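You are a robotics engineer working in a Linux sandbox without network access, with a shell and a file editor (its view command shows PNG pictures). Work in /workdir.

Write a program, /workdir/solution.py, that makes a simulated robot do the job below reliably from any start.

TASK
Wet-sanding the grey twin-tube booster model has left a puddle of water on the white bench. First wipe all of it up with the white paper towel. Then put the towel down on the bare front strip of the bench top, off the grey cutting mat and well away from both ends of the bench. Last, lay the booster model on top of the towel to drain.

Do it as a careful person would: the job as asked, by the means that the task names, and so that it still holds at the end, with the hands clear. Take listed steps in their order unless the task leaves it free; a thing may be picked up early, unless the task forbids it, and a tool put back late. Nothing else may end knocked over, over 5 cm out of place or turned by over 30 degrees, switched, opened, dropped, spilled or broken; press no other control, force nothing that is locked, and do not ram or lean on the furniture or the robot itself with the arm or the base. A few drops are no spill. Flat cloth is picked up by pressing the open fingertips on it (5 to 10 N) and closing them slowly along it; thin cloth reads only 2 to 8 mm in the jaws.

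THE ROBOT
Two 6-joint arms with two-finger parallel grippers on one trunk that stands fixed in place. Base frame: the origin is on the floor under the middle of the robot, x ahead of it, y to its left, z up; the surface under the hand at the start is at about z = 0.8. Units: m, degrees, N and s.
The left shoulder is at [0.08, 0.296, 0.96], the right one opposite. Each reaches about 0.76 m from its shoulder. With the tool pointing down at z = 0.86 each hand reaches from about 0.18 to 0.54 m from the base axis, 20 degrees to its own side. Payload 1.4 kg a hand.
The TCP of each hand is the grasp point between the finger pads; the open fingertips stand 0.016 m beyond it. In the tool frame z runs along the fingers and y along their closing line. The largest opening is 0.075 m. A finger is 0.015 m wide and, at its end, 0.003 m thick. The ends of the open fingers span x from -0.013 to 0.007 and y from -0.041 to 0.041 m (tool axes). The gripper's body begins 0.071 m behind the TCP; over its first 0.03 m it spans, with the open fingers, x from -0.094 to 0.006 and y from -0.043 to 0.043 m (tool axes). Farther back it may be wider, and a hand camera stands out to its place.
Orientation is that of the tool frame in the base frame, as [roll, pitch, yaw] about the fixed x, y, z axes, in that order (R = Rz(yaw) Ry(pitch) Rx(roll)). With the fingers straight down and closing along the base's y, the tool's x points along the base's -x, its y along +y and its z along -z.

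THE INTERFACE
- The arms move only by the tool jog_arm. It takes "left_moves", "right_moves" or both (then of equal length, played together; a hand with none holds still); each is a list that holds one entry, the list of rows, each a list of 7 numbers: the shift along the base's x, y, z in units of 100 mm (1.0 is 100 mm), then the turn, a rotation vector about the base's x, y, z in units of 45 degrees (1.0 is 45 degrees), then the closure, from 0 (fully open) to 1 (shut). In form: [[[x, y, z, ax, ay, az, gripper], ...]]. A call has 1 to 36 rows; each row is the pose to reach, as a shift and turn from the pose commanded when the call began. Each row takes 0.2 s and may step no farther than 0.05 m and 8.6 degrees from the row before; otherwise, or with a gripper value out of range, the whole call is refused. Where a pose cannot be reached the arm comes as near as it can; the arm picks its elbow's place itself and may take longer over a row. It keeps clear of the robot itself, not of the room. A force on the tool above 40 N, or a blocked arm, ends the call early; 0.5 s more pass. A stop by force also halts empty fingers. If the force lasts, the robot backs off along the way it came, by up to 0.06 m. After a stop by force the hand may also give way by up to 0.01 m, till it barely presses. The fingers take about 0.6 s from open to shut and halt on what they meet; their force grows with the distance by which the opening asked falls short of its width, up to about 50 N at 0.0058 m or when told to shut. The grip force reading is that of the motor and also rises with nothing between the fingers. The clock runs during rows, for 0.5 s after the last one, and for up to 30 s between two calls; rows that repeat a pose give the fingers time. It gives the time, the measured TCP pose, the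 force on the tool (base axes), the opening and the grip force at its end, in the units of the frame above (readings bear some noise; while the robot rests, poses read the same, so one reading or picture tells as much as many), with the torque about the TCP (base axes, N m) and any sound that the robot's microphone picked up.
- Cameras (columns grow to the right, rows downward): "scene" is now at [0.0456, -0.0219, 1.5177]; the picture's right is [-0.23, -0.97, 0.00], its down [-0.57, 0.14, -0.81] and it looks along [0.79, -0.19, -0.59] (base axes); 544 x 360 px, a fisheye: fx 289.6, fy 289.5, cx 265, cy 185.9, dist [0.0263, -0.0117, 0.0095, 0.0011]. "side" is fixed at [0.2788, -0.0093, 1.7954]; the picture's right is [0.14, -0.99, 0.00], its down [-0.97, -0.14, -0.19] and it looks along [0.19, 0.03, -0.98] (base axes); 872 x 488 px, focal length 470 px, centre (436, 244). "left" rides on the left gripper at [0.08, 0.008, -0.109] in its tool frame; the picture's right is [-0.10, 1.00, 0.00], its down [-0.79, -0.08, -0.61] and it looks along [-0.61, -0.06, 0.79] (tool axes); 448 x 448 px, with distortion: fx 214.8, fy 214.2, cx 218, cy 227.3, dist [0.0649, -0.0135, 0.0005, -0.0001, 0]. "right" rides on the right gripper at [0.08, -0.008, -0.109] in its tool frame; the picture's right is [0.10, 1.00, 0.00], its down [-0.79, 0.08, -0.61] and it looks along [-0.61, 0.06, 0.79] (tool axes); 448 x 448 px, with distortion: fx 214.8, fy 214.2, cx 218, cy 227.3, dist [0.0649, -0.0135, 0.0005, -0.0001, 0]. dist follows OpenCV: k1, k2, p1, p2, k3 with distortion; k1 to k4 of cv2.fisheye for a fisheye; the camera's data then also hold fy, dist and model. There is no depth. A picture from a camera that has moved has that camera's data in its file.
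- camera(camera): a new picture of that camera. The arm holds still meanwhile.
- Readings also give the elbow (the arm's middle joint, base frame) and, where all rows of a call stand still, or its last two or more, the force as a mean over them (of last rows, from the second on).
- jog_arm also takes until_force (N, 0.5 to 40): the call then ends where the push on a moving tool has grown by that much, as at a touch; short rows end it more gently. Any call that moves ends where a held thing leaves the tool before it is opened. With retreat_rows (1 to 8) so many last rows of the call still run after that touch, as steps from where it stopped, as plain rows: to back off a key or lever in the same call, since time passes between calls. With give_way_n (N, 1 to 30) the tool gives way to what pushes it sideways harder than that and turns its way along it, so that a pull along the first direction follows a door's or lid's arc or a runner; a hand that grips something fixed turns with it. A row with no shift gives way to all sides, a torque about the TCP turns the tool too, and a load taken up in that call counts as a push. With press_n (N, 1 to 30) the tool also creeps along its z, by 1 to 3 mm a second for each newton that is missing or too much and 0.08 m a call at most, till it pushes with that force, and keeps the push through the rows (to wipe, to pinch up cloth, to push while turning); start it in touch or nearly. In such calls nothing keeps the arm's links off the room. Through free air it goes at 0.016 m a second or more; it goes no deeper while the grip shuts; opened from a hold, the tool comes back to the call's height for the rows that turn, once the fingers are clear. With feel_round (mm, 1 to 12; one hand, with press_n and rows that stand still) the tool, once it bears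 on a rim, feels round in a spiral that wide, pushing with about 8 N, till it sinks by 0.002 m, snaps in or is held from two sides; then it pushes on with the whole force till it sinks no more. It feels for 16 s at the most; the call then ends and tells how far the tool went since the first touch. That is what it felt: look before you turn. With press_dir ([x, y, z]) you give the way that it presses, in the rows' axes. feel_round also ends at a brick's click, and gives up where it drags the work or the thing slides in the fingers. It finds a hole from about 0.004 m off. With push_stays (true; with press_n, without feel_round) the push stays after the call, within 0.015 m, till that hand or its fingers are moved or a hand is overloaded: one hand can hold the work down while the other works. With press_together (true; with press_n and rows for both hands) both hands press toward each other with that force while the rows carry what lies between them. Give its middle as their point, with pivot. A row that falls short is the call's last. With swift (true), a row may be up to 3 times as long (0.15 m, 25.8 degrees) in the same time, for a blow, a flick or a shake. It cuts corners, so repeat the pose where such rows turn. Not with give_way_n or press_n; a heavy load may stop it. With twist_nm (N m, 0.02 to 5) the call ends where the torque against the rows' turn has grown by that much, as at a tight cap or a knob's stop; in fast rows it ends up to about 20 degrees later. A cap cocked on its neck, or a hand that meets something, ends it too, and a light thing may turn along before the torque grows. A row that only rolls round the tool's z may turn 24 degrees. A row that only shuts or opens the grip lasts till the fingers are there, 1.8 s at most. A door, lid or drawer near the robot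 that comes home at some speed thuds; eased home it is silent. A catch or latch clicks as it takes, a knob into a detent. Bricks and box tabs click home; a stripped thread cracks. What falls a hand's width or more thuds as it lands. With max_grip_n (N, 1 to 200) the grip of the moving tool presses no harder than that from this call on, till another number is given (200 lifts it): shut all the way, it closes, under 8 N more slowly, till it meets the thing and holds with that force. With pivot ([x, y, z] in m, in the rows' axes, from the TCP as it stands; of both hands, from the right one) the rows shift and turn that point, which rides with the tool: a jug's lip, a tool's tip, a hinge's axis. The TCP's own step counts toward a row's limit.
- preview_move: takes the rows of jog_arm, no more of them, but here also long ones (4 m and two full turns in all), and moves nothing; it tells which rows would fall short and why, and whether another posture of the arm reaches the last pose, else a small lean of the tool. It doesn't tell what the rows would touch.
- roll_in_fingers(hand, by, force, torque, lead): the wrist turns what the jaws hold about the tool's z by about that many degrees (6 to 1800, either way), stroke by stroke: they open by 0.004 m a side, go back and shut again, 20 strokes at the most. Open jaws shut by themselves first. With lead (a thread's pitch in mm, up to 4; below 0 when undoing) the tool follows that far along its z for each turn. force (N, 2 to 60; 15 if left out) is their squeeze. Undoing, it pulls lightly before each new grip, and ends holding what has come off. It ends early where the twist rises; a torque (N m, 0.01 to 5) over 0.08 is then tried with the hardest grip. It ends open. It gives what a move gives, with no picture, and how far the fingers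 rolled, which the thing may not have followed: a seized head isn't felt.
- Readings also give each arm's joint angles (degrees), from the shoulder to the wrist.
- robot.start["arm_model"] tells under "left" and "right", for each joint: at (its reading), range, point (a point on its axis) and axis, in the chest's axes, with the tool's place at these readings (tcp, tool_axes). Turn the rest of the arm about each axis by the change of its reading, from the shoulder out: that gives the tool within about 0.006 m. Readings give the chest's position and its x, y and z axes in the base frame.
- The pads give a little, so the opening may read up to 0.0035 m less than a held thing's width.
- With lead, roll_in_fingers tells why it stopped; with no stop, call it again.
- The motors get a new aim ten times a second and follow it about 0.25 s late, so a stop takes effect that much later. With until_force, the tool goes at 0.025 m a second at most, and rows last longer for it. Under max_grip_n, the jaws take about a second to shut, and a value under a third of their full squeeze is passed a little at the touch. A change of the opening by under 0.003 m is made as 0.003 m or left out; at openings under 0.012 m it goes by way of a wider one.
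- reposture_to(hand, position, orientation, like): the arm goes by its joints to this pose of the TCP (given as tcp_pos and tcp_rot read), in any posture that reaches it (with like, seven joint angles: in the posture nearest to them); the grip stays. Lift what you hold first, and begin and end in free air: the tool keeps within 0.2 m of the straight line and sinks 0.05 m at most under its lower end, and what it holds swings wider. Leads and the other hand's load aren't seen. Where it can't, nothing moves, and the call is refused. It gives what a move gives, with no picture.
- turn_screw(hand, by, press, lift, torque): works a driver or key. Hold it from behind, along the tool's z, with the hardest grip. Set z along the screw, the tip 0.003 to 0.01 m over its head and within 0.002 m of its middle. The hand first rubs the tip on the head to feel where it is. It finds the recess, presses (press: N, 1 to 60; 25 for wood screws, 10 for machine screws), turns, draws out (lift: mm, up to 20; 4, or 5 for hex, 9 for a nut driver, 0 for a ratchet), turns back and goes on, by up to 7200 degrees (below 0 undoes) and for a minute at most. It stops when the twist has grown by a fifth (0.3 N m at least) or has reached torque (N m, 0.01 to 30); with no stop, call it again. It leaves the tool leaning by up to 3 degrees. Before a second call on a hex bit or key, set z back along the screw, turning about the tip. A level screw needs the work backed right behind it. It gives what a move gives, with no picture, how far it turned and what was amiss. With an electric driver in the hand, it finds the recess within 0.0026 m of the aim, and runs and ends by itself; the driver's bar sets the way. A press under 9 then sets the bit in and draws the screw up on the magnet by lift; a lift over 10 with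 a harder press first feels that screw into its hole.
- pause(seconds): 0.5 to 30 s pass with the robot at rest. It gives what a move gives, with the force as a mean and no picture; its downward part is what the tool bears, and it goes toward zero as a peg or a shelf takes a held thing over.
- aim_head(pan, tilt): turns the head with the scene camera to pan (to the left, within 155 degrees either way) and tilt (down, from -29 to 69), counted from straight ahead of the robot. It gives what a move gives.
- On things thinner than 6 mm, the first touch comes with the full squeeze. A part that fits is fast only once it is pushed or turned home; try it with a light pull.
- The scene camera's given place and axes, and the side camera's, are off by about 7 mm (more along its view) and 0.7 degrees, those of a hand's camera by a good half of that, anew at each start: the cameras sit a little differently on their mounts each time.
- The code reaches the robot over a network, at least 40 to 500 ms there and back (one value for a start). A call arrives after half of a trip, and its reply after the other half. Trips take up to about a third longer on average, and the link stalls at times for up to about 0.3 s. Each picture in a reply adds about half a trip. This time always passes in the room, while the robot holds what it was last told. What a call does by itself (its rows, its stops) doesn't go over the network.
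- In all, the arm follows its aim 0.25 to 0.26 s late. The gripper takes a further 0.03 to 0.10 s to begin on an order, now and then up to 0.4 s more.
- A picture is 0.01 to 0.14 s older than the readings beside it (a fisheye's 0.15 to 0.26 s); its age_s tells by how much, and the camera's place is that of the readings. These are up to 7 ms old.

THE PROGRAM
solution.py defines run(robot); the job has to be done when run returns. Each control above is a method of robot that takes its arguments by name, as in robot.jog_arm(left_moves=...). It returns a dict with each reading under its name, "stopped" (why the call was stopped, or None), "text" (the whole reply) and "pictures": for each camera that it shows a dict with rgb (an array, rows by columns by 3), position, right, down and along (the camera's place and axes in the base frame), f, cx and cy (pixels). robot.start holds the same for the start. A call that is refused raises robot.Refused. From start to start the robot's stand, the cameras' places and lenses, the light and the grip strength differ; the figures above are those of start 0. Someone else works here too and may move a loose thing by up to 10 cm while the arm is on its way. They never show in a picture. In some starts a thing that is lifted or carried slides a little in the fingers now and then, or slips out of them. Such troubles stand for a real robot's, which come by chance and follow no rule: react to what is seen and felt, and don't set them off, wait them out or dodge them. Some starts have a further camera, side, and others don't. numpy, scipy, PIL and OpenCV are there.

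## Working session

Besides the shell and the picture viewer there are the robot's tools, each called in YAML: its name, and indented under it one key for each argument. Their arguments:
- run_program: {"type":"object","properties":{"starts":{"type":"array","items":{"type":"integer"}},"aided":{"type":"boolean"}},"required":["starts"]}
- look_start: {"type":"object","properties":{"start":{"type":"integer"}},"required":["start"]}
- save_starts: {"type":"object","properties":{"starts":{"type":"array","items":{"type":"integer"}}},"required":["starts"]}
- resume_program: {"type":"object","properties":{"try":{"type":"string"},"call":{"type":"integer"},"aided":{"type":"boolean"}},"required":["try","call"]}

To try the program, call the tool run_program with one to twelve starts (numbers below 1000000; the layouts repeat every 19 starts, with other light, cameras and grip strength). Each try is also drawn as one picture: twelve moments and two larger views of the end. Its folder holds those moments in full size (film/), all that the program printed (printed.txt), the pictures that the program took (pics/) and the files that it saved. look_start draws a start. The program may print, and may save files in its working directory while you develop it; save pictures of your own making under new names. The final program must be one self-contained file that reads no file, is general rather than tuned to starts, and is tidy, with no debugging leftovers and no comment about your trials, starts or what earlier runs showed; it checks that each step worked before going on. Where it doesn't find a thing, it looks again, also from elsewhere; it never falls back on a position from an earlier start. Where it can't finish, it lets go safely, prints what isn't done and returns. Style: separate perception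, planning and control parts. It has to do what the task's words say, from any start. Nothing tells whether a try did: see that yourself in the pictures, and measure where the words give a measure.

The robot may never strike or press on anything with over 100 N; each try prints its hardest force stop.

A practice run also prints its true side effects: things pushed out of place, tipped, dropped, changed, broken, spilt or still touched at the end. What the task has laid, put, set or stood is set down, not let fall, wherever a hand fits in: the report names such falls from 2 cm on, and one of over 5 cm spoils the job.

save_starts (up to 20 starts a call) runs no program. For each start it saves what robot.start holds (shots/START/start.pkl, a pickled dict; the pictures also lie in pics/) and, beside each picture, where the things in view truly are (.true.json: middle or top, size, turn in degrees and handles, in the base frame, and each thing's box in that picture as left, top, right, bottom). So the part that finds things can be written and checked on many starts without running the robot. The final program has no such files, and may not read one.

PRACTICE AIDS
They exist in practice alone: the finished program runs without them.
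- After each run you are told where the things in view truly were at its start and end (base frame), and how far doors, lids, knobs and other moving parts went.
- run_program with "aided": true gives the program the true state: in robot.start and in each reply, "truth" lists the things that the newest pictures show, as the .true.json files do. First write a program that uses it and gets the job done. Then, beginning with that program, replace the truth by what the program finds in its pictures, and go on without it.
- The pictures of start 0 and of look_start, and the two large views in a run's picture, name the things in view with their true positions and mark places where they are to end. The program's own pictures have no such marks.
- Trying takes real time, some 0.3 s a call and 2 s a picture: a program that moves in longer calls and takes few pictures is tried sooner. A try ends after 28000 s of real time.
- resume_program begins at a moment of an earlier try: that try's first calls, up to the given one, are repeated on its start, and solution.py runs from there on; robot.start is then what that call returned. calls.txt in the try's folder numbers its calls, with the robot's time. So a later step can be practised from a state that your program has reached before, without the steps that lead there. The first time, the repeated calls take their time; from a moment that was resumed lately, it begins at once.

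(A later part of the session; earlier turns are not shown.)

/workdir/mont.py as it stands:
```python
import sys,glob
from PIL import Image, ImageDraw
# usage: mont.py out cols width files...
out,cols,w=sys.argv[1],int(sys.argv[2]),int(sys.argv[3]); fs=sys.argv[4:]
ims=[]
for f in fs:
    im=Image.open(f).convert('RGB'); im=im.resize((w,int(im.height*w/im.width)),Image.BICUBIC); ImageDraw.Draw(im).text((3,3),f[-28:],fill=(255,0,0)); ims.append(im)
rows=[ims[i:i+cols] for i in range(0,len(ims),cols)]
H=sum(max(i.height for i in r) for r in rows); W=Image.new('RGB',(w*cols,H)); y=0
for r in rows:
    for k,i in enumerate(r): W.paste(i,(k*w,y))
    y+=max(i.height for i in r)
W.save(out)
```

View /workdir/view/a.png

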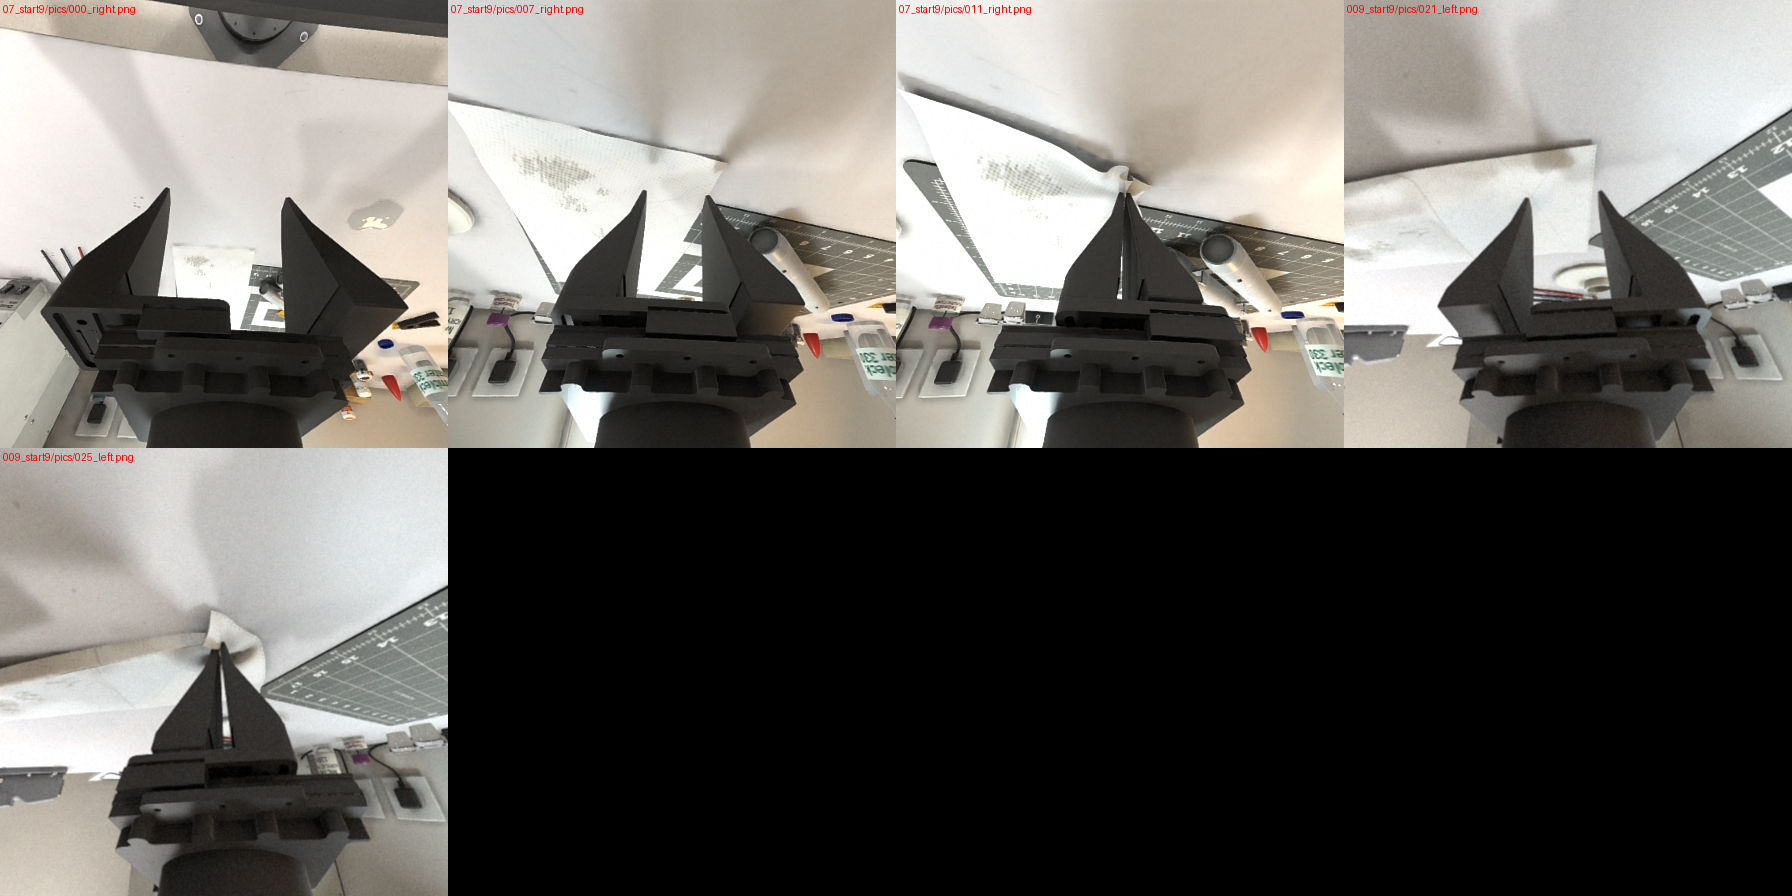

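```bash
mkdir -p /workdir/src && cd /workdir && cat > src/a_head.py <<'EOF'
import cv2
import numpy as np
from scipy import ndimage
from scipy.optimize import least_squares, minimize
from scipy.spatial.transform import Rotation

HANDS = ("left", "right")
BENCH_Z = 0.8
TOWEL_SIZE = (0.28, 0.155)
TUBE_LENGTH, TUBE_RADIUS, TUBE_SPACING = 0.222, 0.015, 0.044
MAX_OPENING = 0.075
FINGERTIP = np.array([-0.003, 0.0, 0.016])      # middle of the fingertips, in the tool frame
UP = np.array([0.0, 0.0, 1.0])


def heading(angle):
    """Level unit vector for an angle in degrees."""
    return np.array([np.cos(np.radians(angle)), np.sin(np.radians(angle)), 0.0])


def bearing(vector):
    return np.degrees(np.arctan2(vector[1], vector[0]))


def wrap(angle, period=360):
    return (angle + period / 2) % period - period / 2


def level(vector):
    return np.array([vector[0], vector[1], 0.0])


def unit(vector):
    return vector / np.linalg.norm(vector)


def tool_axes(yaw, lean=0.0, towards=None):
    """Fingers down, closing across `yaw`, their tips swung by `lean` in the direction `towards`."""
    upright = Rotation.from_euler("z", yaw, degrees=True).as_matrix() @ np.diag([-1.0, 1.0, -1.0])
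    hinge = heading((yaw if towards is None else towards) - 90)
    return Rotation.from_rotvec(np.radians(lean) * hinge).as_matrix() @ upright
EOF
cat > src/t_aided.py <<'EOF'
import pickle,time
np.set_printoptions(precision=4,suppress=True,linewidth=160)
class Log:
    def __init__(s,r): s._r=r; s.log=[('start',{},r.start)]; s.start=r.start; s.Refused=r.Refused; s.tag=''
    def __getattr__(s,n):
        f=getattr(s._r,n)
        def g(**k):
            r=f(**k); s.log.append((s.tag,n,r))
            if n=='jog_arm':
                for h in HANDS:
                    if h+'_moves' in k:
                        print(s.tag,h[0],'t',r['clock'],'p',r[h+'_tcp_pos'],'F',r[h+'_ft_force'],'op',r[h+'_opening'],r[h+'_grip_force'],r['stopped'] or '',[x for x in r['text'].split('\n') if ':' not in x[:24] and 'allow' not in x] or '')
            return r
        return g
def truth(r,n):
    for t in r.get('truth',[]):
        if t['name']==n: return {k:v for k,v in t.items() if k not in('box','corners','name')}
class Arms:
    def __init__(self, robot):
        self.robot, self.state = robot, robot.start
        self.aim = {hand: self.pose(hand) for hand in HANDS}
        self.grip = {hand: 0.0 for hand in HANDS}
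    def pose(self, hand):
        return (np.array(self.state[hand + "_tcp_pos"]),
                Rotation.from_euler("xyz", self.state[hand + "_tcp_rot"], degrees=True).as_matrix())
    def opening(self, hand):
        return self.state[hand + "_opening"]
    def play(self, paths, **options):
        for first in range(0, max(map(len, paths.values())), 36):
            moves = {}
            for hand, path in paths.items():
                place, axes = self.aim[hand]
                part = path[first:first + 36]
                moves[hand + "_moves"] = [[[*map(float, (p - place) * 10), *map(float, Rotation.from_matrix(R @ axes.T).as_rotvec(degrees=True) / 45), float(g)] for p, R, g in part]]
                self.aim[hand], self.grip[hand] = part[-1][:2], part[-1][2]
            self.state = self.robot.jog_arm(**moves, **options)
            if self.state["stopped"] or "out of reach" in self.state["text"]:
                self.aim.update({hand: self.pose(hand) for hand in paths})
                return False
        return True
    def move(self, ways, speed, opening=None, **options):
        paths = {hand: [] for hand in ways}
        here = {hand: self.aim[hand] for hand in ways}
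        for goals in zip(*ways.values()):
            legs = {hand: (p - here[hand][0], Rotation.from_matrix(R @ here[hand][1].T).as_rotvec()) for hand, (p, R) in zip(ways, goals)}
            rows = int(np.ceil(max(max(np.linalg.norm(shift) / (0.2 * speed), np.degrees(np.linalg.norm(turn)) / 7, 1) for shift, turn in legs.values())))
            for hand, (shift, turn) in legs.items():
                grip = self.grip[hand] if opening is None else 1 - opening / MAX_OPENING
                paths[hand] += [(here[hand][0] + shift * t, Rotation.from_rotvec(turn * t).as_matrix() @ here[hand][1], grip) for t in np.arange(1, rows + 1) / rows]
                here[hand] = paths[hand][-1][:2]
        return self.play(paths, **options)
    def fingers(self, hands, openings, **options):
        return self.play({hand: [(*self.aim[hand], 1 - o / MAX_OPENING) for o in openings] for hand in hands}, **options)
PARK={'left':(np.array([0.25,0.45,1.0]),tool_axes(0)),'right':(np.array([0.25,-0.45,1.0]),tool_axes(0))}
SH={'left':np.array([0.06,0.3,0]),'right':np.array([0.06,-0.3,0])}
def job(r):
    a=Arms(r)
    def look(tag,c):
        r.tag=tag; x=r.camera(camera=c); print('  look',tag,c,truth(x,'paper towel'),truth(x,'twin booster model') if 'boo' in tag else ''); return x
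    def park(*hs): r.tag='park'; a.move({h:[PARK[h]] for h in hs},0.22)
    park(*HANDS); a.state=r.aim_head(pan=0,tilt=52)
    s=look('survey','scene'); T=truth(s,'paper towel'); y0=truth(s,'bench front')['centre'][1] if 'centre' in truth(s,'bench front') else truth(s,'bench front')['top'][1]
    def pinch(h,plan,op,T):
        for z,sp in((0.11,0.2),(0.035,0.08)):
            for k in range(3):
                tip,R=plan(T); tip=tip-0.010*unit(level(tip-SH[h])); p=tip-R@FINGERTIP; p[2]=BENCH_Z+z
                r.tag='hover'; a.move({h:[(p,R)]},sp,op); T2=truth(look('hover%d'%(z*1000),h),'paper towel') or T
                moved=np.linalg.norm(np.subtract(T2['centre'],T['centre'])); T=T2
                if moved<0.01: break
                print('MOVED',moved)
        e=level(p-a.pose(h)[0]); a.aim[h]=a.aim[h]
        P=dict(press_n=6,press_dir=[0,0,-1]); r.tag='press'
        a.fingers([h],[op]*10,**P); look('pressed',h); r.tag='close'; a.fingers([h],np.linspace(op,0,6)[1:],**P); look('pinched',h)
        r.tag='lift'; a.move({h:[(a.aim[h][0]+0.05*UP,R)]},0.08); a.aim[h]=(a.pose(h)[0]+0.005*UP,R)
        return a.opening(h)>0.0007,R
    def planA(T):
        D,C,B,A=np.array(T['own_corners']); u=unit(level(B-A)); v=unit(level(D-A))
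        return A+0.022*u+0.014*v, tool_axes(bearing(u)+5,20)
    def planB(T):
        D,C,B,A=np.array(T['own_corners']); u=unit(level(A-B)); v=unit(level(C-B))
        return B+0.018*u+0.018*v, tool_axes(bearing(v),24)
    ok,R=pinch('right',planA,0.036,T)
    if not ok: print('MISSED A'); return
    p=a.pose('right')[0]; r.tag='pull'
    a.move({'right':[(np.array([p[0]-0.085,p[1]-0.09,0.828]),tool_axes(25,15)),(np.array([0.26,p[1]-0.18,0.828]),tool_axes(50,10))]},0.075)
    T=truth(look('pulled','scene'),'paper towel'); look('pulled','right')
    if a.opening('right')<0.0007: print('LOST A'); return
    ok,R=pinch('left',planB,0.040,T)
    if not ok: print('MISSED B'); return
    tips={h:a.pose(h)[0]+a.pose(h)[1]@FINGERTIP for h in HANDS}
    span=np.linalg.norm(level(tips['left']-tips['right']))-0.010; print('span',span)
    RR={'left':tool_axes(0,12),'right':tool_axes(80,31,52)}
    def both(*w): return {h:[(np.array([x,y+sg*span/2,BENCH_Z+z])-RR[h]@FINGERTIP,RR[h]) for x,y,z in w] for h,sg in zip(HANDS,(1,-1))}
    def go(tag,sp,*w):
        r.tag=tag; a.move(both(*w),sp)
        if min(a.opening(h) for h in HANDS)<0.0007: print('LOST'); look('lost','scene'); raise RuntimeError('lost')
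    ym=(tips['left'][1]+tips['right'][1])/2; py=y0+0.14; y1=py+0.02; y2=py-0.065
    go('up',0.08,(0.30,ym,0.16)); go('over',0.12,(0.245,ym+0.06,0.16),(0.245,y1,0.16))
    go('lay',0.05,(0.245,y1,0.13),(0.35,y1,0.004)); go('wipe',0.02,(0.43,y1,0.004)); a.state=r.pause(seconds=6); go('wipe',0.02,(0.485,y1,0.004))
    go('rise',0.04,(0.475,y1,0.08),(0.45,y1,0.16)); look('between','scene'); look('between','left'); look('between','right')
    go('lay2',0.05,(0.47,y2,0.155),(0.47,y2,0.125),(0.37,y2,0.004)); go('wipe2',0.02,(0.26,y2,0.004)); look('wiped','scene')
    r.tag='open'; a.fingers(HANDS,[0.01,0.02,0.03,0.03])
    r.tag='clear'; a.move({h:[(a.aim[h][0]+0.07*UP,a.aim[h][1]),PARK[h]] for h in HANDS},0.15)
    s=look('laid boo','scene'); T=truth(s,'paper towel'); B=truth(s,'twin booster model')
    h='left'
    for back,sp in((0.10,0.2),(0.045,0.08)):
        for k in range(3):
            yaw=wrap(B['yaw']+126,180)-126; n=heading(yaw+90); c=np.array(B['centre'])-0.022*n; R=tool_axes(yaw,20,yaw+90); z=R[:,2]
            r.tag='over'; a.move({h:[(c-back*z,R)]},sp,0.044); B2=truth(look('boo%d'%(back*1000),h),'twin booster model') or B
            moved=np.linalg.norm(np.subtract(B2['centre'],B['centre'])); B=B2
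            if moved<0.01: break
            print('MOVED',moved)
    e=a.pose(h)[0]-a.aim[h][0]; r.tag='down'
    a.move({h:[(c-0.008*z-e,R)]},0.03); look('boo down',h); r.tag='close'
    a.fingers([h],[0]*7,max_grip_n=15); look('boo held',h); r.tag='lift'
    a.move({h:[(a.aim[h][0]+0.06*UP,R)]},0.06); look('boo lifted',h); T=truth(look('boo lifted','scene'),'paper towel') or T
    t=np.array(T['centre']); t[2]=0.817; t[0]-=0.022; R2=tool_axes(-90,20,0); z2=R2[:,2]; r.tag='carry'
    a.move({h:[(t+0.05*UP,R2)]},0.1); look('boo over',h); r.tag='lower'
    a.move({h:[(t-0.008*z2-0.010*UP,R2)]},0.025); look('boo low',h); r.tag='open'
    a.fingers([h],[0.036,0.042,0.042,0.042]); r.tag='away'
    a.move({h:[(a.aim[h][0]-0.06*z2,R2)]},0.06); look('boo left',h); park(h); look('end boo','scene')
def run(robot):
    r=Log(robot); t0=time.time()
    try: job(r)
    except RuntimeError as e: print(e)
    finally:
        pickle.dump(r.log,open('log.pkl','wb')); print('real',time.time()-t0)
EOF
cat src/a_head.py src/t_aided.py > solution.py; python3 -c "
import pickle;d=pickle.load(open('runs/012_start9/log.pkl','rb'))
for t,r in d:
    if 'truth' in r:
        print([x for x in r['truth'] if x['name']=='bench front']); break"
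```

```text
[{'name': 'bench front', 'top': [0.345, 0.05, 0.8], 'size': [1.2, 0.26], 'yaw': -90.0}]
```

run_program:
  starts: [1,3]
  aided: true

```text
start 1: the program ran to its end; ended at 16 s after 12 calls; force stops 0; side effects: paper towel is still touched; paper towel was laid on the spill, not wiped over it; picture: runs/013_start1/film.png
truly, at the start (base frame, m): paper towel middle [0.61, -0.16, 0.802], its own corners [[0.475, -0.246, 0.803], [0.754, -0.229, 0.803], [0.745, -0.074, 0.802], [0.466, -0.091, 0.803]], 100% lying open; bench front top [0.345, -0.05, 0.8], turned -90.0 degrees; twin booster model middle [0.603, 0.046, 0.818], turned -126.0 degrees; display base middle [0.58, -0.325, 0.81], turned -90.0 degrees; unpainted model wing middle [0.55, 0.375, 0.802], turned -95.0 degrees; curled sandpaper middle [0.66, 0.023, 0.804], its own corners [[0.66, 0.052, 0.802], [0.634, 0.012, 0.802], [0.661, -0.006, 0.802], [0.687, 0.035, 0.802]], 100% lying open; black clamp handle middle [0.625, 0.305, 0.807], turned to -0.0 degrees (shut 0.0, open 40.0); cutting mat middle [0.672, 0.001, 0.801], turned -90.0 degrees; spring clamp middle [0.637, 0.317, 0.807], turned -52.0 degrees
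truly, at the end (base frame, m): paper towel middle [0.597, -0.152, 0.804], its own corners [[0.458, -0.23, 0.804], [0.738, -0.225, 0.803], [0.733, -0.07, 0.802], [0.468, -0.108, 0.817]], 99% lying open; bench front top [0.345, -0.05, 0.8], turned -90.0 degrees; twin booster model middle [0.603, 0.046, 0.818], turned -126.0 degrees; cutting mat middle [0.672, 0.001, 0.801], turned -90.0 degrees; curled sandpaper middle [0.66, 0.023, 0.804], its own corners [[0.66, 0.052, 0.802], [0.634, 0.012, 0.802], [0.661, -0.006, 0.802], [0.687, 0.035, 0.802]], 100% lying open; display base middle [0.58, -0.325, 0.81], turned -90.0 degrees; water cup middle [0.767, -0.01, 0.821], turned -90.0 degrees; stirring stick middle [0.515, 0.47, 0.801], turned -87.0 degrees; wide brush middle [0.593, -0.417, 0.804], turned 1.0 degrees; round brush middle [0.601, -0.444, 0.804], turned 4.0 degrees; unpainted model wing middle [0.55, 0.375, 0.802], turned -95.0 degrees; paint shaker plug middle [0.35, 0.803, 0.88], turned 0.0 degrees; paint shaker cord middle [0.466, 0.704, 0.807]; coarse sanding stick middle [0.575, 0.52, 0.804], turned -93.0 degrees; fine brush middle [0.61, -0.477, 0.804], turned 7.0 degrees; shaker switch middle [0.598, 0.566, 0.832], turned to -13.0 degrees (shut -13.0, open 13.0)
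truly, parts that move: black clamp handle turns from 0 (shut) to 40 (open) degrees: -0 at the start, -0 to -0 on the way, -0 at the end; booth fan switch turns from -13 (shut) to 13 (open) degrees: -13 at the start, -13 to -13 on the way, -13 at the end; shaker switch turns from -13 (shut) to 13 (open) degrees: -13 at the start, -13 to -13 on the way, -13 at the end; vice jaw slides from 0 (shut) to 80 (open) mm: 0 at the start, 0 to 0 on the way, 0 at the end; vice screw bar turns from 0 (shut) to 200 (open) degrees: 0 at the start, 0 to 0 on the way, 0 at the end
park l t 2.2 p [0.2463, 0.4481, 0.9994] F [-3.5, -2.8, -3.5] op 0.075 0.1  
park r t 2.2 p [0.2477, -0.4497, 0.9968] F [-4.4, 2.6, -3.8] op 0.075 0.0  
  look survey scene {'centre': [0.61, -0.16, 0.802], 'top_z': 0.804, 'own_corners': [[0.475, -0.246, 0.803], [0.754, -0.229, 0.803], [0.745, -0.074, 0.802], [0.466, -0.091, 0.803]], 'lies_open': 1.0} 
hover r t 6.6 p [0.4726, -0.1105, 0.9121] F [-7.6, -4.2, -1.7] op 0.036 0.0  
  look hover110 right {'centre': [0.61, -0.16, 0.802], 'top_z': 0.804, 'own_corners': [[0.475, -0.246, 0.803], [0.754, -0.229, 0.803], [0.745, -0.074, 0.802], [0.466, -0.091, 0.803]], 'lies_open': 1.0} 
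hover r t 8.4 p [0.4737, -0.1091, 0.8417] F [1.1, 0.4, 1.9] op 0.036 0.1  
  look hover35 right {'centre': [0.61, -0.16, 0.802], 'top_z': 0.804, 'own_corners': [[0.475, -0.246, 0.803], [0.754, -0.229, 0.803], [0.745, -0.074, 0.802], [0.466, -0.091, 0.803]], 'lies_open': 1.0} 
press r t 11.3 p [0.4759, -0.1079, 0.8147] F [-1.0, -0.8, 3.1] op 0.036 0.0  
  look pressed right {'centre': [0.61, -0.16, 0.802], 'top_z': 0.807, 'own_corners': [[0.475, -0.245, 0.803], [0.754, -0.229, 0.803], [0.745, -0.075, 0.802], [0.468, -0.091, 0.801]], 'lies_open': 1.0} 
close r t 14.2 p [0.4848, -0.1047, 0.8132] F [-0.7, -0.4, 6.2] op 0.001 59.8  
  look pinched right {'centre': [0.607, -0.151, 0.803], 'top_z': 0.813, 'own_corners': [[0.463, -0.219, 0.803], [0.743, -0.234, 0.803], [0.749, -0.079, 0.802], [0.484, -0.1, 0.8]], 'lies_open': 0.99} 
lift r t 15.8 p [0.4708, -0.1117, 0.8326] F [-0.6, -0.2, -3.1] op 0.0007 59.8  
MISSED A
real 31.88760495185852

start 3: the program ran to its end; ended at 116 s after 60 calls; force stops 0; side effects: none; picture: runs/013_start3/film.png
truly, at the start (base frame, m): paper towel middle [0.61, -0.06, 0.802], its own corners [[0.475, -0.146, 0.803], [0.754, -0.129, 0.803], [0.745, 0.026, 0.802], [0.466, 0.009, 0.803]], 100% lying open; bench front top [0.345, 0.05, 0.8], turned -90.0 degrees; twin booster model middle [0.603, 0.146, 0.818], turned -126.0 degrees; display base middle [0.58, -0.225, 0.81], turned -90.0 degrees; curled sandpaper middle [0.66, 0.123, 0.804], its own corners [[0.66, 0.152, 0.802], [0.634, 0.112, 0.802], [0.661, 0.094, 0.802], [0.687, 0.135, 0.802]], 100% lying open; cutting mat middle [0.672, 0.101, 0.801], turned -90.0 degrees; unpainted model wing middle [0.55, 0.475, 0.802], turned -95.0 degrees; black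 clamp handle middle [0.625, 0.405, 0.807], turned to -0.0 degrees (shut 0.0, open 40.0)
truly, at the end (base frame, m): paper towel middle [0.32, 0.129, 0.801], its own corners [[0.373, -0.011, 0.8], [0.375, 0.231, 0.8], [0.255, 0.248, 0.804], [0.26, 0.016, 0.8]], 61% lying open; bench front top [0.345, 0.05, 0.8], turned -90.0 degrees; twin booster model middle [0.33, 0.128, 0.817], turned -91.0 degrees; vice jaw middle [0.282, -0.74, 0.85], slid to 0.0 (shut 0.0, open 0.08); vice screw bar middle [0.195, -0.74, 0.846], turned to 0.0 degrees (shut 0.0, open 200.0); stirring stick middle [0.515, 0.57, 0.801], turned -87.0 degrees; unpainted model wing middle [0.55, 0.475, 0.802], turned -95.0 degrees; booth light switch middle [0.604, -0.464, 0.831], turned to -13.0 degrees (shut -13.0, open 13.0); booth fan switch middle [0.604, -0.436, 0.831], turned to -13.0 degrees (shut -13.0, open 13.0); fine brush middle [0.61, -0.377, 0.804], turned 7.0 degrees; coarse sanding stick middle [0.575, 0.62, 0.804], turned -93.0 degrees; round brush middle [0.601, -0.344, 0.804], turned 4.0 degrees; black clamp handle middle [0.625, 0.405, 0.807], turned to -0.0 degrees (shut 0.0, open 40.0); wide brush middle [0.593, -0.317, 0.804], turned 1.0 degrees; spring clamp middle [0.637, 0.417, 0.807], turned -52.0 degrees; shaker switch middle [0.598, 0.666, 0.832], turned to -13.0 degrees (shut -13.0, open 13.0)
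truly, parts that move: black clamp handle turns from 0 (shut) to 40 (open) degrees: -0 at the start, -0 to -0 on the way, -0 at the end; vice jaw slides from 0 (shut) to 80 (open) mm: 0 at the start, 0 to 0 on the way, 0 at the end; vice screw bar turns from 0 (shut) to 200 (open) degrees: 0 at the start, 0 to 0 on the way, 0 at the end; booth fan switch turns from -13 (shut) to 13 (open) degrees: -13 at the start, -13 to -13 on the way, -13 at the end; booth light switch turns from -13 (shut) to 13 (open) degrees: -13 at the start, -13 to -13 on the way, -13 at the end; shaker switch turns from -13 (shut) to 13 (open) degrees: -13 at the start, -13 to -13 on the way, -13 at the end
16, 0.8]], 'lies_open': 0.6} {'centre': [0.608, 0.143, 0.818], 'size': [0.222, 0.075, 0.033], 'yaw': -127.0, 'tilt': 0, 'foot_top_z': [0.802, 0.835]}
lift l t 101.1 p [0.581, 0.1608, 0.8703] F [-0.9, 0.8, -2.4] op 0.03 14.3  
  look boo lifted left {'centre': [0.319, 0.129, 0.802], 'top_z': 0.813, 'own_corners': [[0.371, -0.011, 0.8], [0.375, 0.231, 0.8], [0.255, 0.248, 0.805], [0.26, 0.016, 0.8]], 'lies_open': 0.6} {'centre': [0.602, 0.145, 0.86], 'size': [0.222, 0.075, 0.033], 'yaw': -126.0, 'tilt': 2, 'foot_top_z': [0.84, 0.879]}
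  look boo lifted scene {'centre': [0.319, 0.129, 0.802], 'top_z': 0.813, 'own_corners': [[0.371, -0.011, 0.8], [0.375, 0.231, 0.8], [0.255, 0.248, 0.805], [0.26, 0.016, 0.8]], 'lies_open': 0.6} {'centre': [0.602, 0.145, 0.86], 'size': [0.222, 0.075, 0.033], 'yaw': -126.0, 'tilt': 2, 'foot_top_z': [0.84, 0.879]}
carry l t 105.2 p [0.3021, 0.1294, 0.8709] F [5.3, -3.9, -0.3] op 0.03 14.8  
  look boo over left {'centre': [0.319, 0.129, 0.802], 'top_z': 0.813, 'own_corners': [[0.371, -0.011, 0.8], [0.375, 0.231, 0.8], [0.255, 0.248, 0.805], [0.26, 0.016, 0.8]], 'lies_open': 0.6} {'centre': [0.33, 0.13, 0.863], 'size': [0.222, 0.075, 0.033], 'yaw': -91.0, 'tilt': 1, 'foot_top_z': [0.846, 0.881]}
lower l t 108.3 p [0.3005, 0.1285, 0.8235] F [-0.5, 1.2, 2.5] op 0.03 13.9  
  look boo low left {'centre': [0.32, 0.129, 0.801], 'top_z': 0.809, 'own_corners': [[0.373, -0.011, 0.8], [0.375, 0.231, 0.8], [0.255, 0.248, 0.805], [0.26, 0.016, 0.8]], 'lies_open': 0.61} {'centre': [0.33, 0.128, 0.817], 'size': [0.222, 0.075, 0.033], 'yaw': -91.0, 'tilt': 0, 'foot_top_z': [0.8, 0.834]}
open l t 110.2 p [0.3032, 0.1283, 0.8237] F [0.2, 0.8, 2.5] op 0.0418 0.0  
away l t 112.0 p [0.2781, 0.1312, 0.8729] F [1.1, 0.0, -2.3] op 0.0422 0.1  
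  look boo left left {'centre': [0.32, 0.129, 0.801], 'top_z': 0.808, 'own_corners': [[0.373, -0.011, 0.8], [0.375, 0.231, 0.8], [0.255, 0.248, 0.804], [0.26, 0.016, 0.8]], 'lies_open': 0.61} {'centre': [0.33, 0.128, 0.817], 'size': [0.222, 0.075, 0.033], 'yaw': -91.0, 'tilt': 0, 'foot_top_z': [0.8, 0.834]}
park l t 115.7 p [0.2534, 0.4511, 1.0036] F [-4.8, -4.3, -4.3] op 0.0422 0.0  
  look end boo scene {'centre': [0.32, 0.129, 0.801], 'top_z': 0.808, 'own_corners': [[0.373, -0.011, 0.8], [0.375, 0.231, 0.8], [0.255, 0.248, 0.804], [0.26, 0.016, 0.8]], 'lies_open': 0.61} {'centre': [0.33, 0.128, 0.817], 'size': [0.222, 0.075, 0.033], 'yaw': -91.0, 'tilt': 0, 'foot_top_z': [0.8, 0.834]}
real 420.55638909339905
```

```bash
cd /workdir; cat runs/013_start1/printed.txt | cut -c1-250
```

```text
park l t 2.2 p [0.2463, 0.4481, 0.9994] F [-3.5, -2.8, -3.5] op 0.075 0.1  
park r t 2.2 p [0.2477, -0.4497, 0.9968] F [-4.4, 2.6, -3.8] op 0.075 0.0  
  look survey scene {'centre': [0.61, -0.16, 0.802], 'top_z': 0.804, 'own_corners': [[0.475, -0.246, 0.803], [0.754, -0.229, 0.803], [0.745, -0.074, 0.802], [0.466, -0.091, 0.803]], 'lies_open': 1.0} 
hover r t 6.6 p [0.4726, -0.1105, 0.9121] F [-7.6, -4.2, -1.7] op 0.036 0.0  
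  look hover110 right {'centre': [0.61, -0.16, 0.802], 'top_z': 0.804, 'own_corners': [[0.475, -0.246, 0.803], [0.754, -0.229, 0.803], [0.745, -0.074, 0.802], [0.466, -0.091, 0.803]], 'lies_open': 1.0} 
hover r t 8.4 p [0.4737, -0.1091, 0.8417] F [1.1, 0.4, 1.9] op 0.036 0.1  
  look hover35 right {'centre': [0.61, -0.16, 0.802], 'top_z': 0.804, 'own_corners': [[0.475, -0.246, 0.803], [0.754, -0.229, 0.803], [0.745, -0.074, 0.802], [0.466, -0.091, 0.803]], 'lies_open': 1.0} 
press r t 11.3 p [0.4759, -0.1079, 0.8147] F [-1.0, -0.8, 3.1] op 0.036 0.0  
  look pressed right {'centre': [0.61, -0.16, 0.802], 'top_z': 0.807, 'own_corners': [[0.475, -0.245, 0.803], [0.754, -0.229, 0.803], [0.745, -0.075, 0.802], [0.468, -0.091, 0.801]], 'lies_open': 1.0} 
close r t 14.2 p [0.4848, -0.1047, 0.8132] F [-0.7, -0.4, 6.2] op 0.001 59.8  
  look pinched right {'centre': [0.607, -0.151, 0.803], 'top_z': 0.813, 'own_corners': [[0.463, -0.219, 0.803], [0.743, -0.234, 0.803], [0.749, -0.079, 0.802], [0.484, -0.1, 0.8]], 'lies_open': 0.99} 
lift r t 15.8 p [0.4708, -0.1117, 0.8326] F [-0.6, -0.2, -3.1] op 0.0007 59.8  
MISSED A
real 31.88760495185852
```

View /workdir/runs/013_start3/film.png

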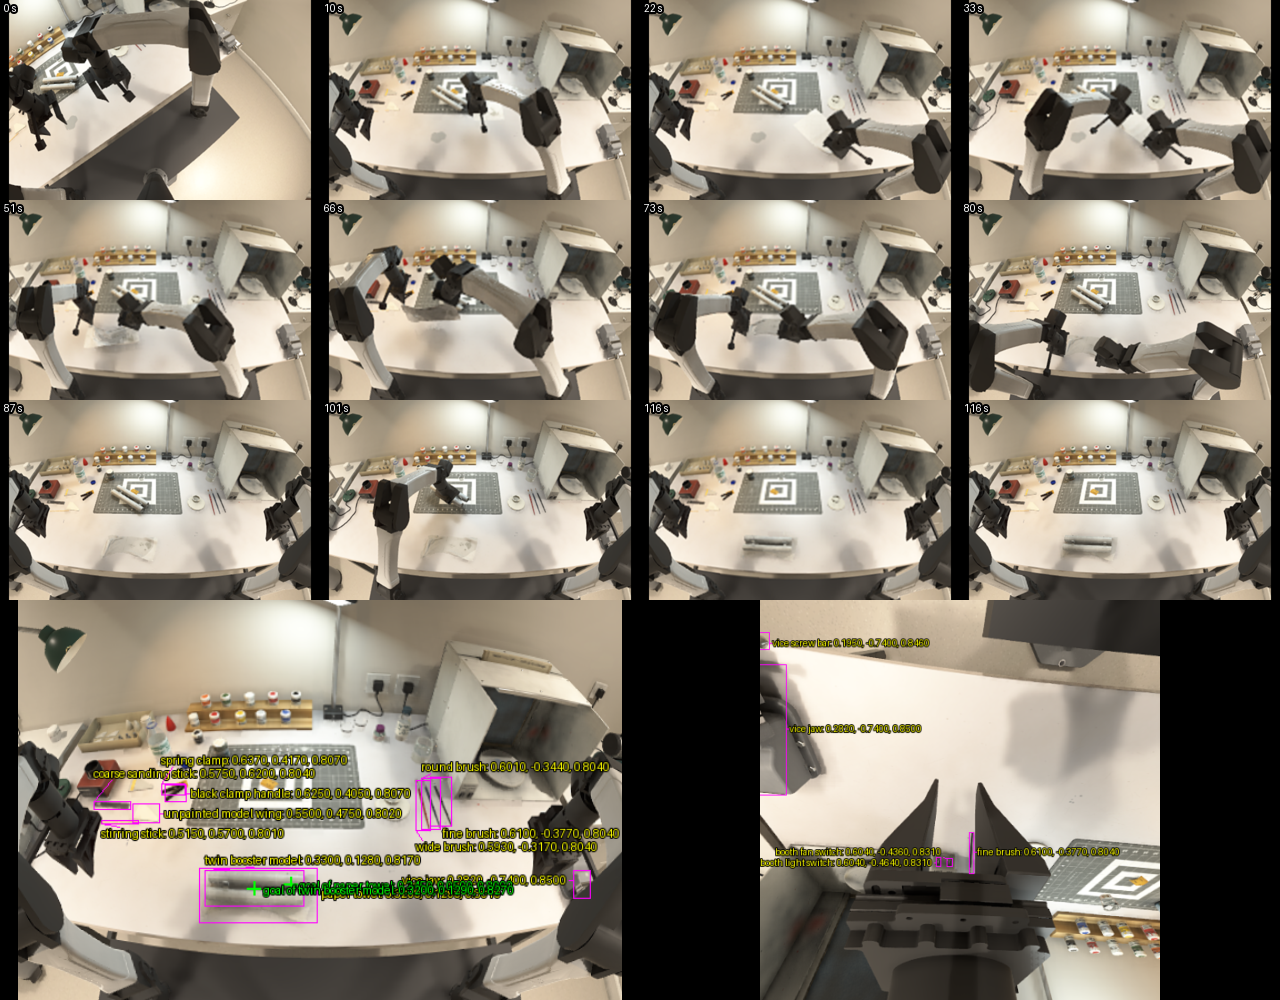

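```bash
cd /workdir; cat runs/013_start3/printed.txt | cut -c1-215 | head -64; python3 mont.py view/a.png 5 400 $(ls runs/013_start3/pics/*.png | grep -v 000_)
```

```text
park l t 2.5 p [0.2482, 0.4504, 0.9995] F [-4.4, -3.7, -3.2] op 0.0751 0.0  
park r t 2.5 p [0.2478, -0.4449, 0.9977] F [-2.3, 1.9, -3.3] op 0.0751 0.2  
  look survey scene {'centre': [0.61, -0.06, 0.802], 'top_z': 0.804, 'own_corners': [[0.475, -0.146, 0.803], [0.754, -0.129, 0.803], [0.745, 0.026, 0.802], [0.466, 0.009, 0.803]], 'lies_open': 1.0} 
hover r t 7.7 p [0.47, -0.0116, 0.9142] F [-9.8, -7.2, -2.1] op 0.0359 0.1  
  look hover110 right {'centre': [0.61, -0.06, 0.802], 'top_z': 0.804, 'own_corners': [[0.475, -0.146, 0.803], [0.754, -0.129, 0.803], [0.745, 0.026, 0.802], [0.466, 0.009, 0.803]], 'lies_open': 1.0} 
hover r t 9.5 p [0.4734, -0.0093, 0.8436] F [1.0, 1.2, 2.2] op 0.0359 0.1  
  look hover35 right {'centre': [0.61, -0.06, 0.802], 'top_z': 0.804, 'own_corners': [[0.475, -0.146, 0.803], [0.754, -0.129, 0.803], [0.745, 0.026, 0.802], [0.466, 0.009, 0.803]], 'lies_open': 1.0} 
press r t 12.4 p [0.4751, -0.0078, 0.8162] F [1.1, 0.8, 3.4] op 0.0359 0.2  
  look pressed right {'centre': [0.61, -0.06, 0.802], 'top_z': 0.804, 'own_corners': [[0.475, -0.144, 0.803], [0.754, -0.129, 0.803], [0.745, 0.025, 0.802], [0.466, 0.008, 0.803]], 'lies_open': 1.0} 
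close r t 15.3 p [0.483, -0.0048, 0.8149] F [0.1, 1.9, 6.1] op 0.0015 51.2  
  look pinched right {'centre': [0.606, -0.051, 0.803], 'top_z': 0.813, 'own_corners': [[0.463, -0.12, 0.803], [0.742, -0.134, 0.803], [0.749, 0.021, 0.802], [0.483, 0.001, 0.8]], 'lies_open': 1.0} 
lift r t 16.9 p [0.4693, -0.0147, 0.8283] F [1.2, 1.4, -2.5] op 0.0015 51.8  
pull r t 21.6 p [0.2667, -0.1902, 0.8348] F [3.3, 2.7, 0.1] op 0.0015 51.3  
  look pulled scene {'centre': [0.389, -0.138, 0.802], 'top_z': 0.825, 'own_corners': [[0.333, -0.287, 0.804], [0.544, -0.105, 0.803], [0.443, 0.012, 0.8], [0.264, -0.187, 0.818]], 'lies_open': 0.99} 
  look pulled right {'centre': [0.389, -0.138, 0.802], 'top_z': 0.825, 'own_corners': [[0.333, -0.287, 0.804], [0.544, -0.105, 0.803], [0.443, 0.012, 0.8], [0.264, -0.187, 0.818]], 'lies_open': 0.99} 
hover l t 25.4 p [0.4256, -0.0057, 0.9101] F [4.3, -2.4, 1.6] op 0.04 0.1  
  look hover110 left {'centre': [0.389, -0.138, 0.802], 'top_z': 0.824, 'own_corners': [[0.333, -0.287, 0.804], [0.544, -0.105, 0.803], [0.443, 0.012, 0.8], [0.264, -0.187, 0.818]], 'lies_open': 0.99} 
hover l t 27.3 p [0.4285, -0.0052, 0.842] F [0.3, -0.2, 3.0] op 0.04 0.1  
  look hover35 left {'centre': [0.389, -0.138, 0.802], 'top_z': 0.824, 'own_corners': [[0.333, -0.287, 0.804], [0.544, -0.105, 0.803], [0.442, 0.012, 0.8], [0.264, -0.187, 0.818]], 'lies_open': 0.99} 
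press l t 30.2 p [0.4323, -0.0089, 0.8201] F [-0.7, -0.5, 3.9] op 0.04 0.0  
  look pressed left {'centre': [0.39, -0.141, 0.802], 'top_z': 0.824, 'own_corners': [[0.33, -0.289, 0.804], [0.546, -0.112, 0.803], [0.448, 0.008, 0.8], [0.264, -0.187, 0.818]], 'lies_open': 0.99} 
close l t 33.2 p [0.4343, -0.0138, 0.819] F [-4.9, 3.1, 6.0] op 0.0011 46.4  
  look pinched left {'centre': [0.39, -0.128, 0.804], 'top_z': 0.825, 'own_corners': [[0.334, -0.275, 0.803], [0.541, -0.088, 0.803], [0.434, 0.001, 0.807], [0.266, -0.185, 0.818]], 'lies_open': 0.82} 
lift l t 34.9 p [0.4221, -0.0036, 0.833] F [0.0, -0.8, -3.0] op 0.0011 46.3  
span 0.222663561037245
up l t 38.0 p [0.2999, 0.0163, 0.9747] F [-1.9, 3.4, -4.4] op 0.0011 45.7  
up r t 38.0 p [0.2985, -0.2151, 0.9761] F [-2.4, 0.9, -3.8] op 0.0015 50.4  
over l t 41.6 p [0.2459, 0.3211, 0.9846] F [0.5, -1.7, -0.8] op 0.0011 46.1  
over r t 41.6 p [0.2429, 0.0907, 0.9807] F [-1.9, -7.9, -3.5] op 0.0015 50.8  
lay l t 46.5 p [0.3451, 0.3227, 0.8263] F [-4.5, -0.3, 0.5] op 0.0011 45.1  
lay r t 46.5 p [0.3458, 0.0904, 0.8237] F [-3.4, -4.1, 0.7] op 0.0015 50.9  
wipe l t 51.3 p [0.4276, 0.3227, 0.8259] F [-4.4, 0.0, 0.4] op 0.0011 45.6  
wipe r t 51.3 p [0.4267, 0.0943, 0.8271] F [-3.8, -5.0, 1.0] op 0.0015 51.0  
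wipe l t 61.4 p [0.4813, 0.3219, 0.8263] F [-5.5, 0.3, 0.5] op 0.0011 45.1  
wipe r t 61.4 p [0.4801, 0.094, 0.826] F [-9.0, -7.7, 0.3] op 0.0015 51.0  
rise l t 66.3 p [0.4486, 0.3208, 0.974] F [-0.5, -0.3, -1.8] op 0.0011 45.4  
rise r t 66.3 p [0.4486, 0.0914, 0.9666] F [-2.4, -3.8, -3.8] op 0.0015 50.7  
  look between scene {'centre': [0.446, 0.215, 0.898], 'top_z': 0.967, 'own_corners': [[0.438, 0.071, 0.845], [0.446, 0.344, 0.826], [0.44, 0.329, 0.967], [0.45, 0.099, 0.951]], 'lies_open': 0.11} 
  look between left {'centre': [0.447, 0.215, 0.898], 'top_z': 0.967, 'own_corners': [[0.442, 0.071, 0.845], [0.44, 0.345, 0.827], [0.44, 0.329, 0.967], [0.45, 0.099, 0.951]], 'lies_open': 0.12} 
  look between right {'centre': [0.447, 0.215, 0.898], 'top_z': 0.967, 'own_corners': [[0.442, 0.071, 0.845], [0.443, 0.345, 0.827], [0.44, 0.329, 0.967], [0.45, 0.099, 0.951]], 'lies_open': 0.11} 
lay2 l t 73.4 p [0.3702, 0.238, 0.8229] F [4.7, 0.1, -0.4] op 0.0011 45.1  
lay2 r t 73.4 p [0.3697, 0.008, 0.8214] F [3.3, 2.9, 0.4] op 0.0015 51.0  
wipe2 l t 79.7 p [0.2638, 0.2341, 0.8252] F [4.6, -0.4, -0.9] op 0.0011 45.2  
wipe2 r t 79.7 p [0.2589, 0.0081, 0.8193] F [2.9, 2.8, 0.1] op 0.0015 50.9  
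  look wiped scene {'centre': [0.319, 0.129, 0.803], 'top_z': 0.816, 'own_corners': [[0.371, -0.011, 0.8], [0.375, 0.231, 0.8], [0.253, 0.247, 0.809], [0.259, 0.015, 0.805]], 'lies_open': 0.59} 
open l t 82.4 p [0.2603, 0.2359, 0.8248] F [3.6, 0.2, 0.6] op 0.03 0.0  
open r t 82.4 p [0.2583, 0.0062, 0.8189] F [1.7, 2.1, -1.5] op 0.0303 0.1  
clear l t 86.9 p [0.2544, 0.4491, 1.0068] F [-3.8, -3.7, -3.0] op 0.03 0.0  
clear r t 86.9 p [0.2513, -0.4469, 1.0038] F [-5.1, 3.6, -3.0] op 0.0303 0.0  
  look laid boo scene {'centre': [0.319, 0.129, 0.802], 'top_z': 0.813, 'own_corners': [[0.371, -0.011, 0.8], [0.375, 0.231, 0.8], [0.255, 0.248, 0.805], [0.26, 0.016, 0.8]], 'lies_open': 0.6} {'centre': [0.603, 0.1
over l t 91.6 p [0.5598, 0.1828, 0.9183] F [-7.1, 2.8, -1.1] op 0.044 0.1  
  look boo100 left {'centre': [0.319, 0.129, 0.802], 'top_z': 0.813, 'own_corners': [[0.371, -0.011, 0.8], [0.375, 0.231, 0.8], [0.255, 0.248, 0.805], [0.26, 0.016, 0.8]], 'lies_open': 0.6} {'centre': [0.603, 0.146,
over l t 93.3 p [0.5754, 0.1713, 0.8687] F [-4.2, 1.6, -0.4] op 0.044 0.0  
  look boo45 left {'centre': [0.319, 0.129, 0.802], 'top_z': 0.813, 'own_corners': [[0.371, -0.011, 0.8], [0.375, 0.231, 0.8], [0.255, 0.248, 0.805], [0.26, 0.016, 0.8]], 'lies_open': 0.6} {'centre': [0.603, 0.146, 
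down l t 95.8 p [0.588, 0.1591, 0.8318] F [-1.4, 1.6, 2.8] op 0.044 0.1  
  look boo down left {'centre': [0.319, 0.129, 0.802], 'top_z': 0.813, 'own_corners': [[0.371, -0.011, 0.8], [0.375, 0.231, 0.8], [0.255, 0.248, 0.805], [0.26, 0.016, 0.8]], 'lies_open': 0.6} {'centre': [0.605, 0.14
close l t 99.0 p [0.5867, 0.1589, 0.8273] F [-0.3, 0.6, 0.7] op 0.03 14.9  
  look boo held left {'centre': [0.319, 0.129, 0.802], 'top_z': 0.813, 'own_corners': [[0.371, -0.011, 0.8], [0.375, 0.231, 0.8], [0.255, 0.248, 0.805], [0.26, 0.016, 0.8]], 'lies_open': 0.6} {'centre': [0.608, 0.14
lift l t 101.1 p [0.581, 0.1608, 0.8703] F [-0.9, 0.8, -2.4] op 0.03 14.3  
  look boo lifted left {'centre': [0.319, 0.129, 0.802], 'top_z': 0.813, 'own_corners': [[0.371, -0.011, 0.8], [0.375, 0.231, 0.8], [0.255, 0.248, 0.805], [0.26, 0.016, 0.8]], 'lies_open': 0.6} {'centre': [0.602, 0.
  look boo lifted scene {'centre': [0.319, 0.129, 0.802], 'top_z': 0.813, 'own_corners': [[0.371, -0.011, 0.8], [0.375, 0.231, 0.8], [0.255, 0.248, 0.805], [0.26, 0.016, 0.8]], 'lies_open': 0.6} {'centre': [0.602, 0
carry l t 105.2 p [0.3021, 0.1294, 0.8709] F [5.3, -3.9, -0.3] op 0.03 14.8  
  look boo over left {'centre': [0.319, 0.129, 0.802], 'top_z': 0.813, 'own_corners': [[0.371, -0.011, 0.8], [0.375, 0.231, 0.8], [0.255, 0.248, 0.805], [0.26, 0.016, 0.8]], 'lies_open': 0.6} {'centre': [0.33, 0.13,
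lower l t 108.3 p [0.3005, 0.1285, 0.8235] F [-0.5, 1.2, 2.5] op 0.03 13.9  
```

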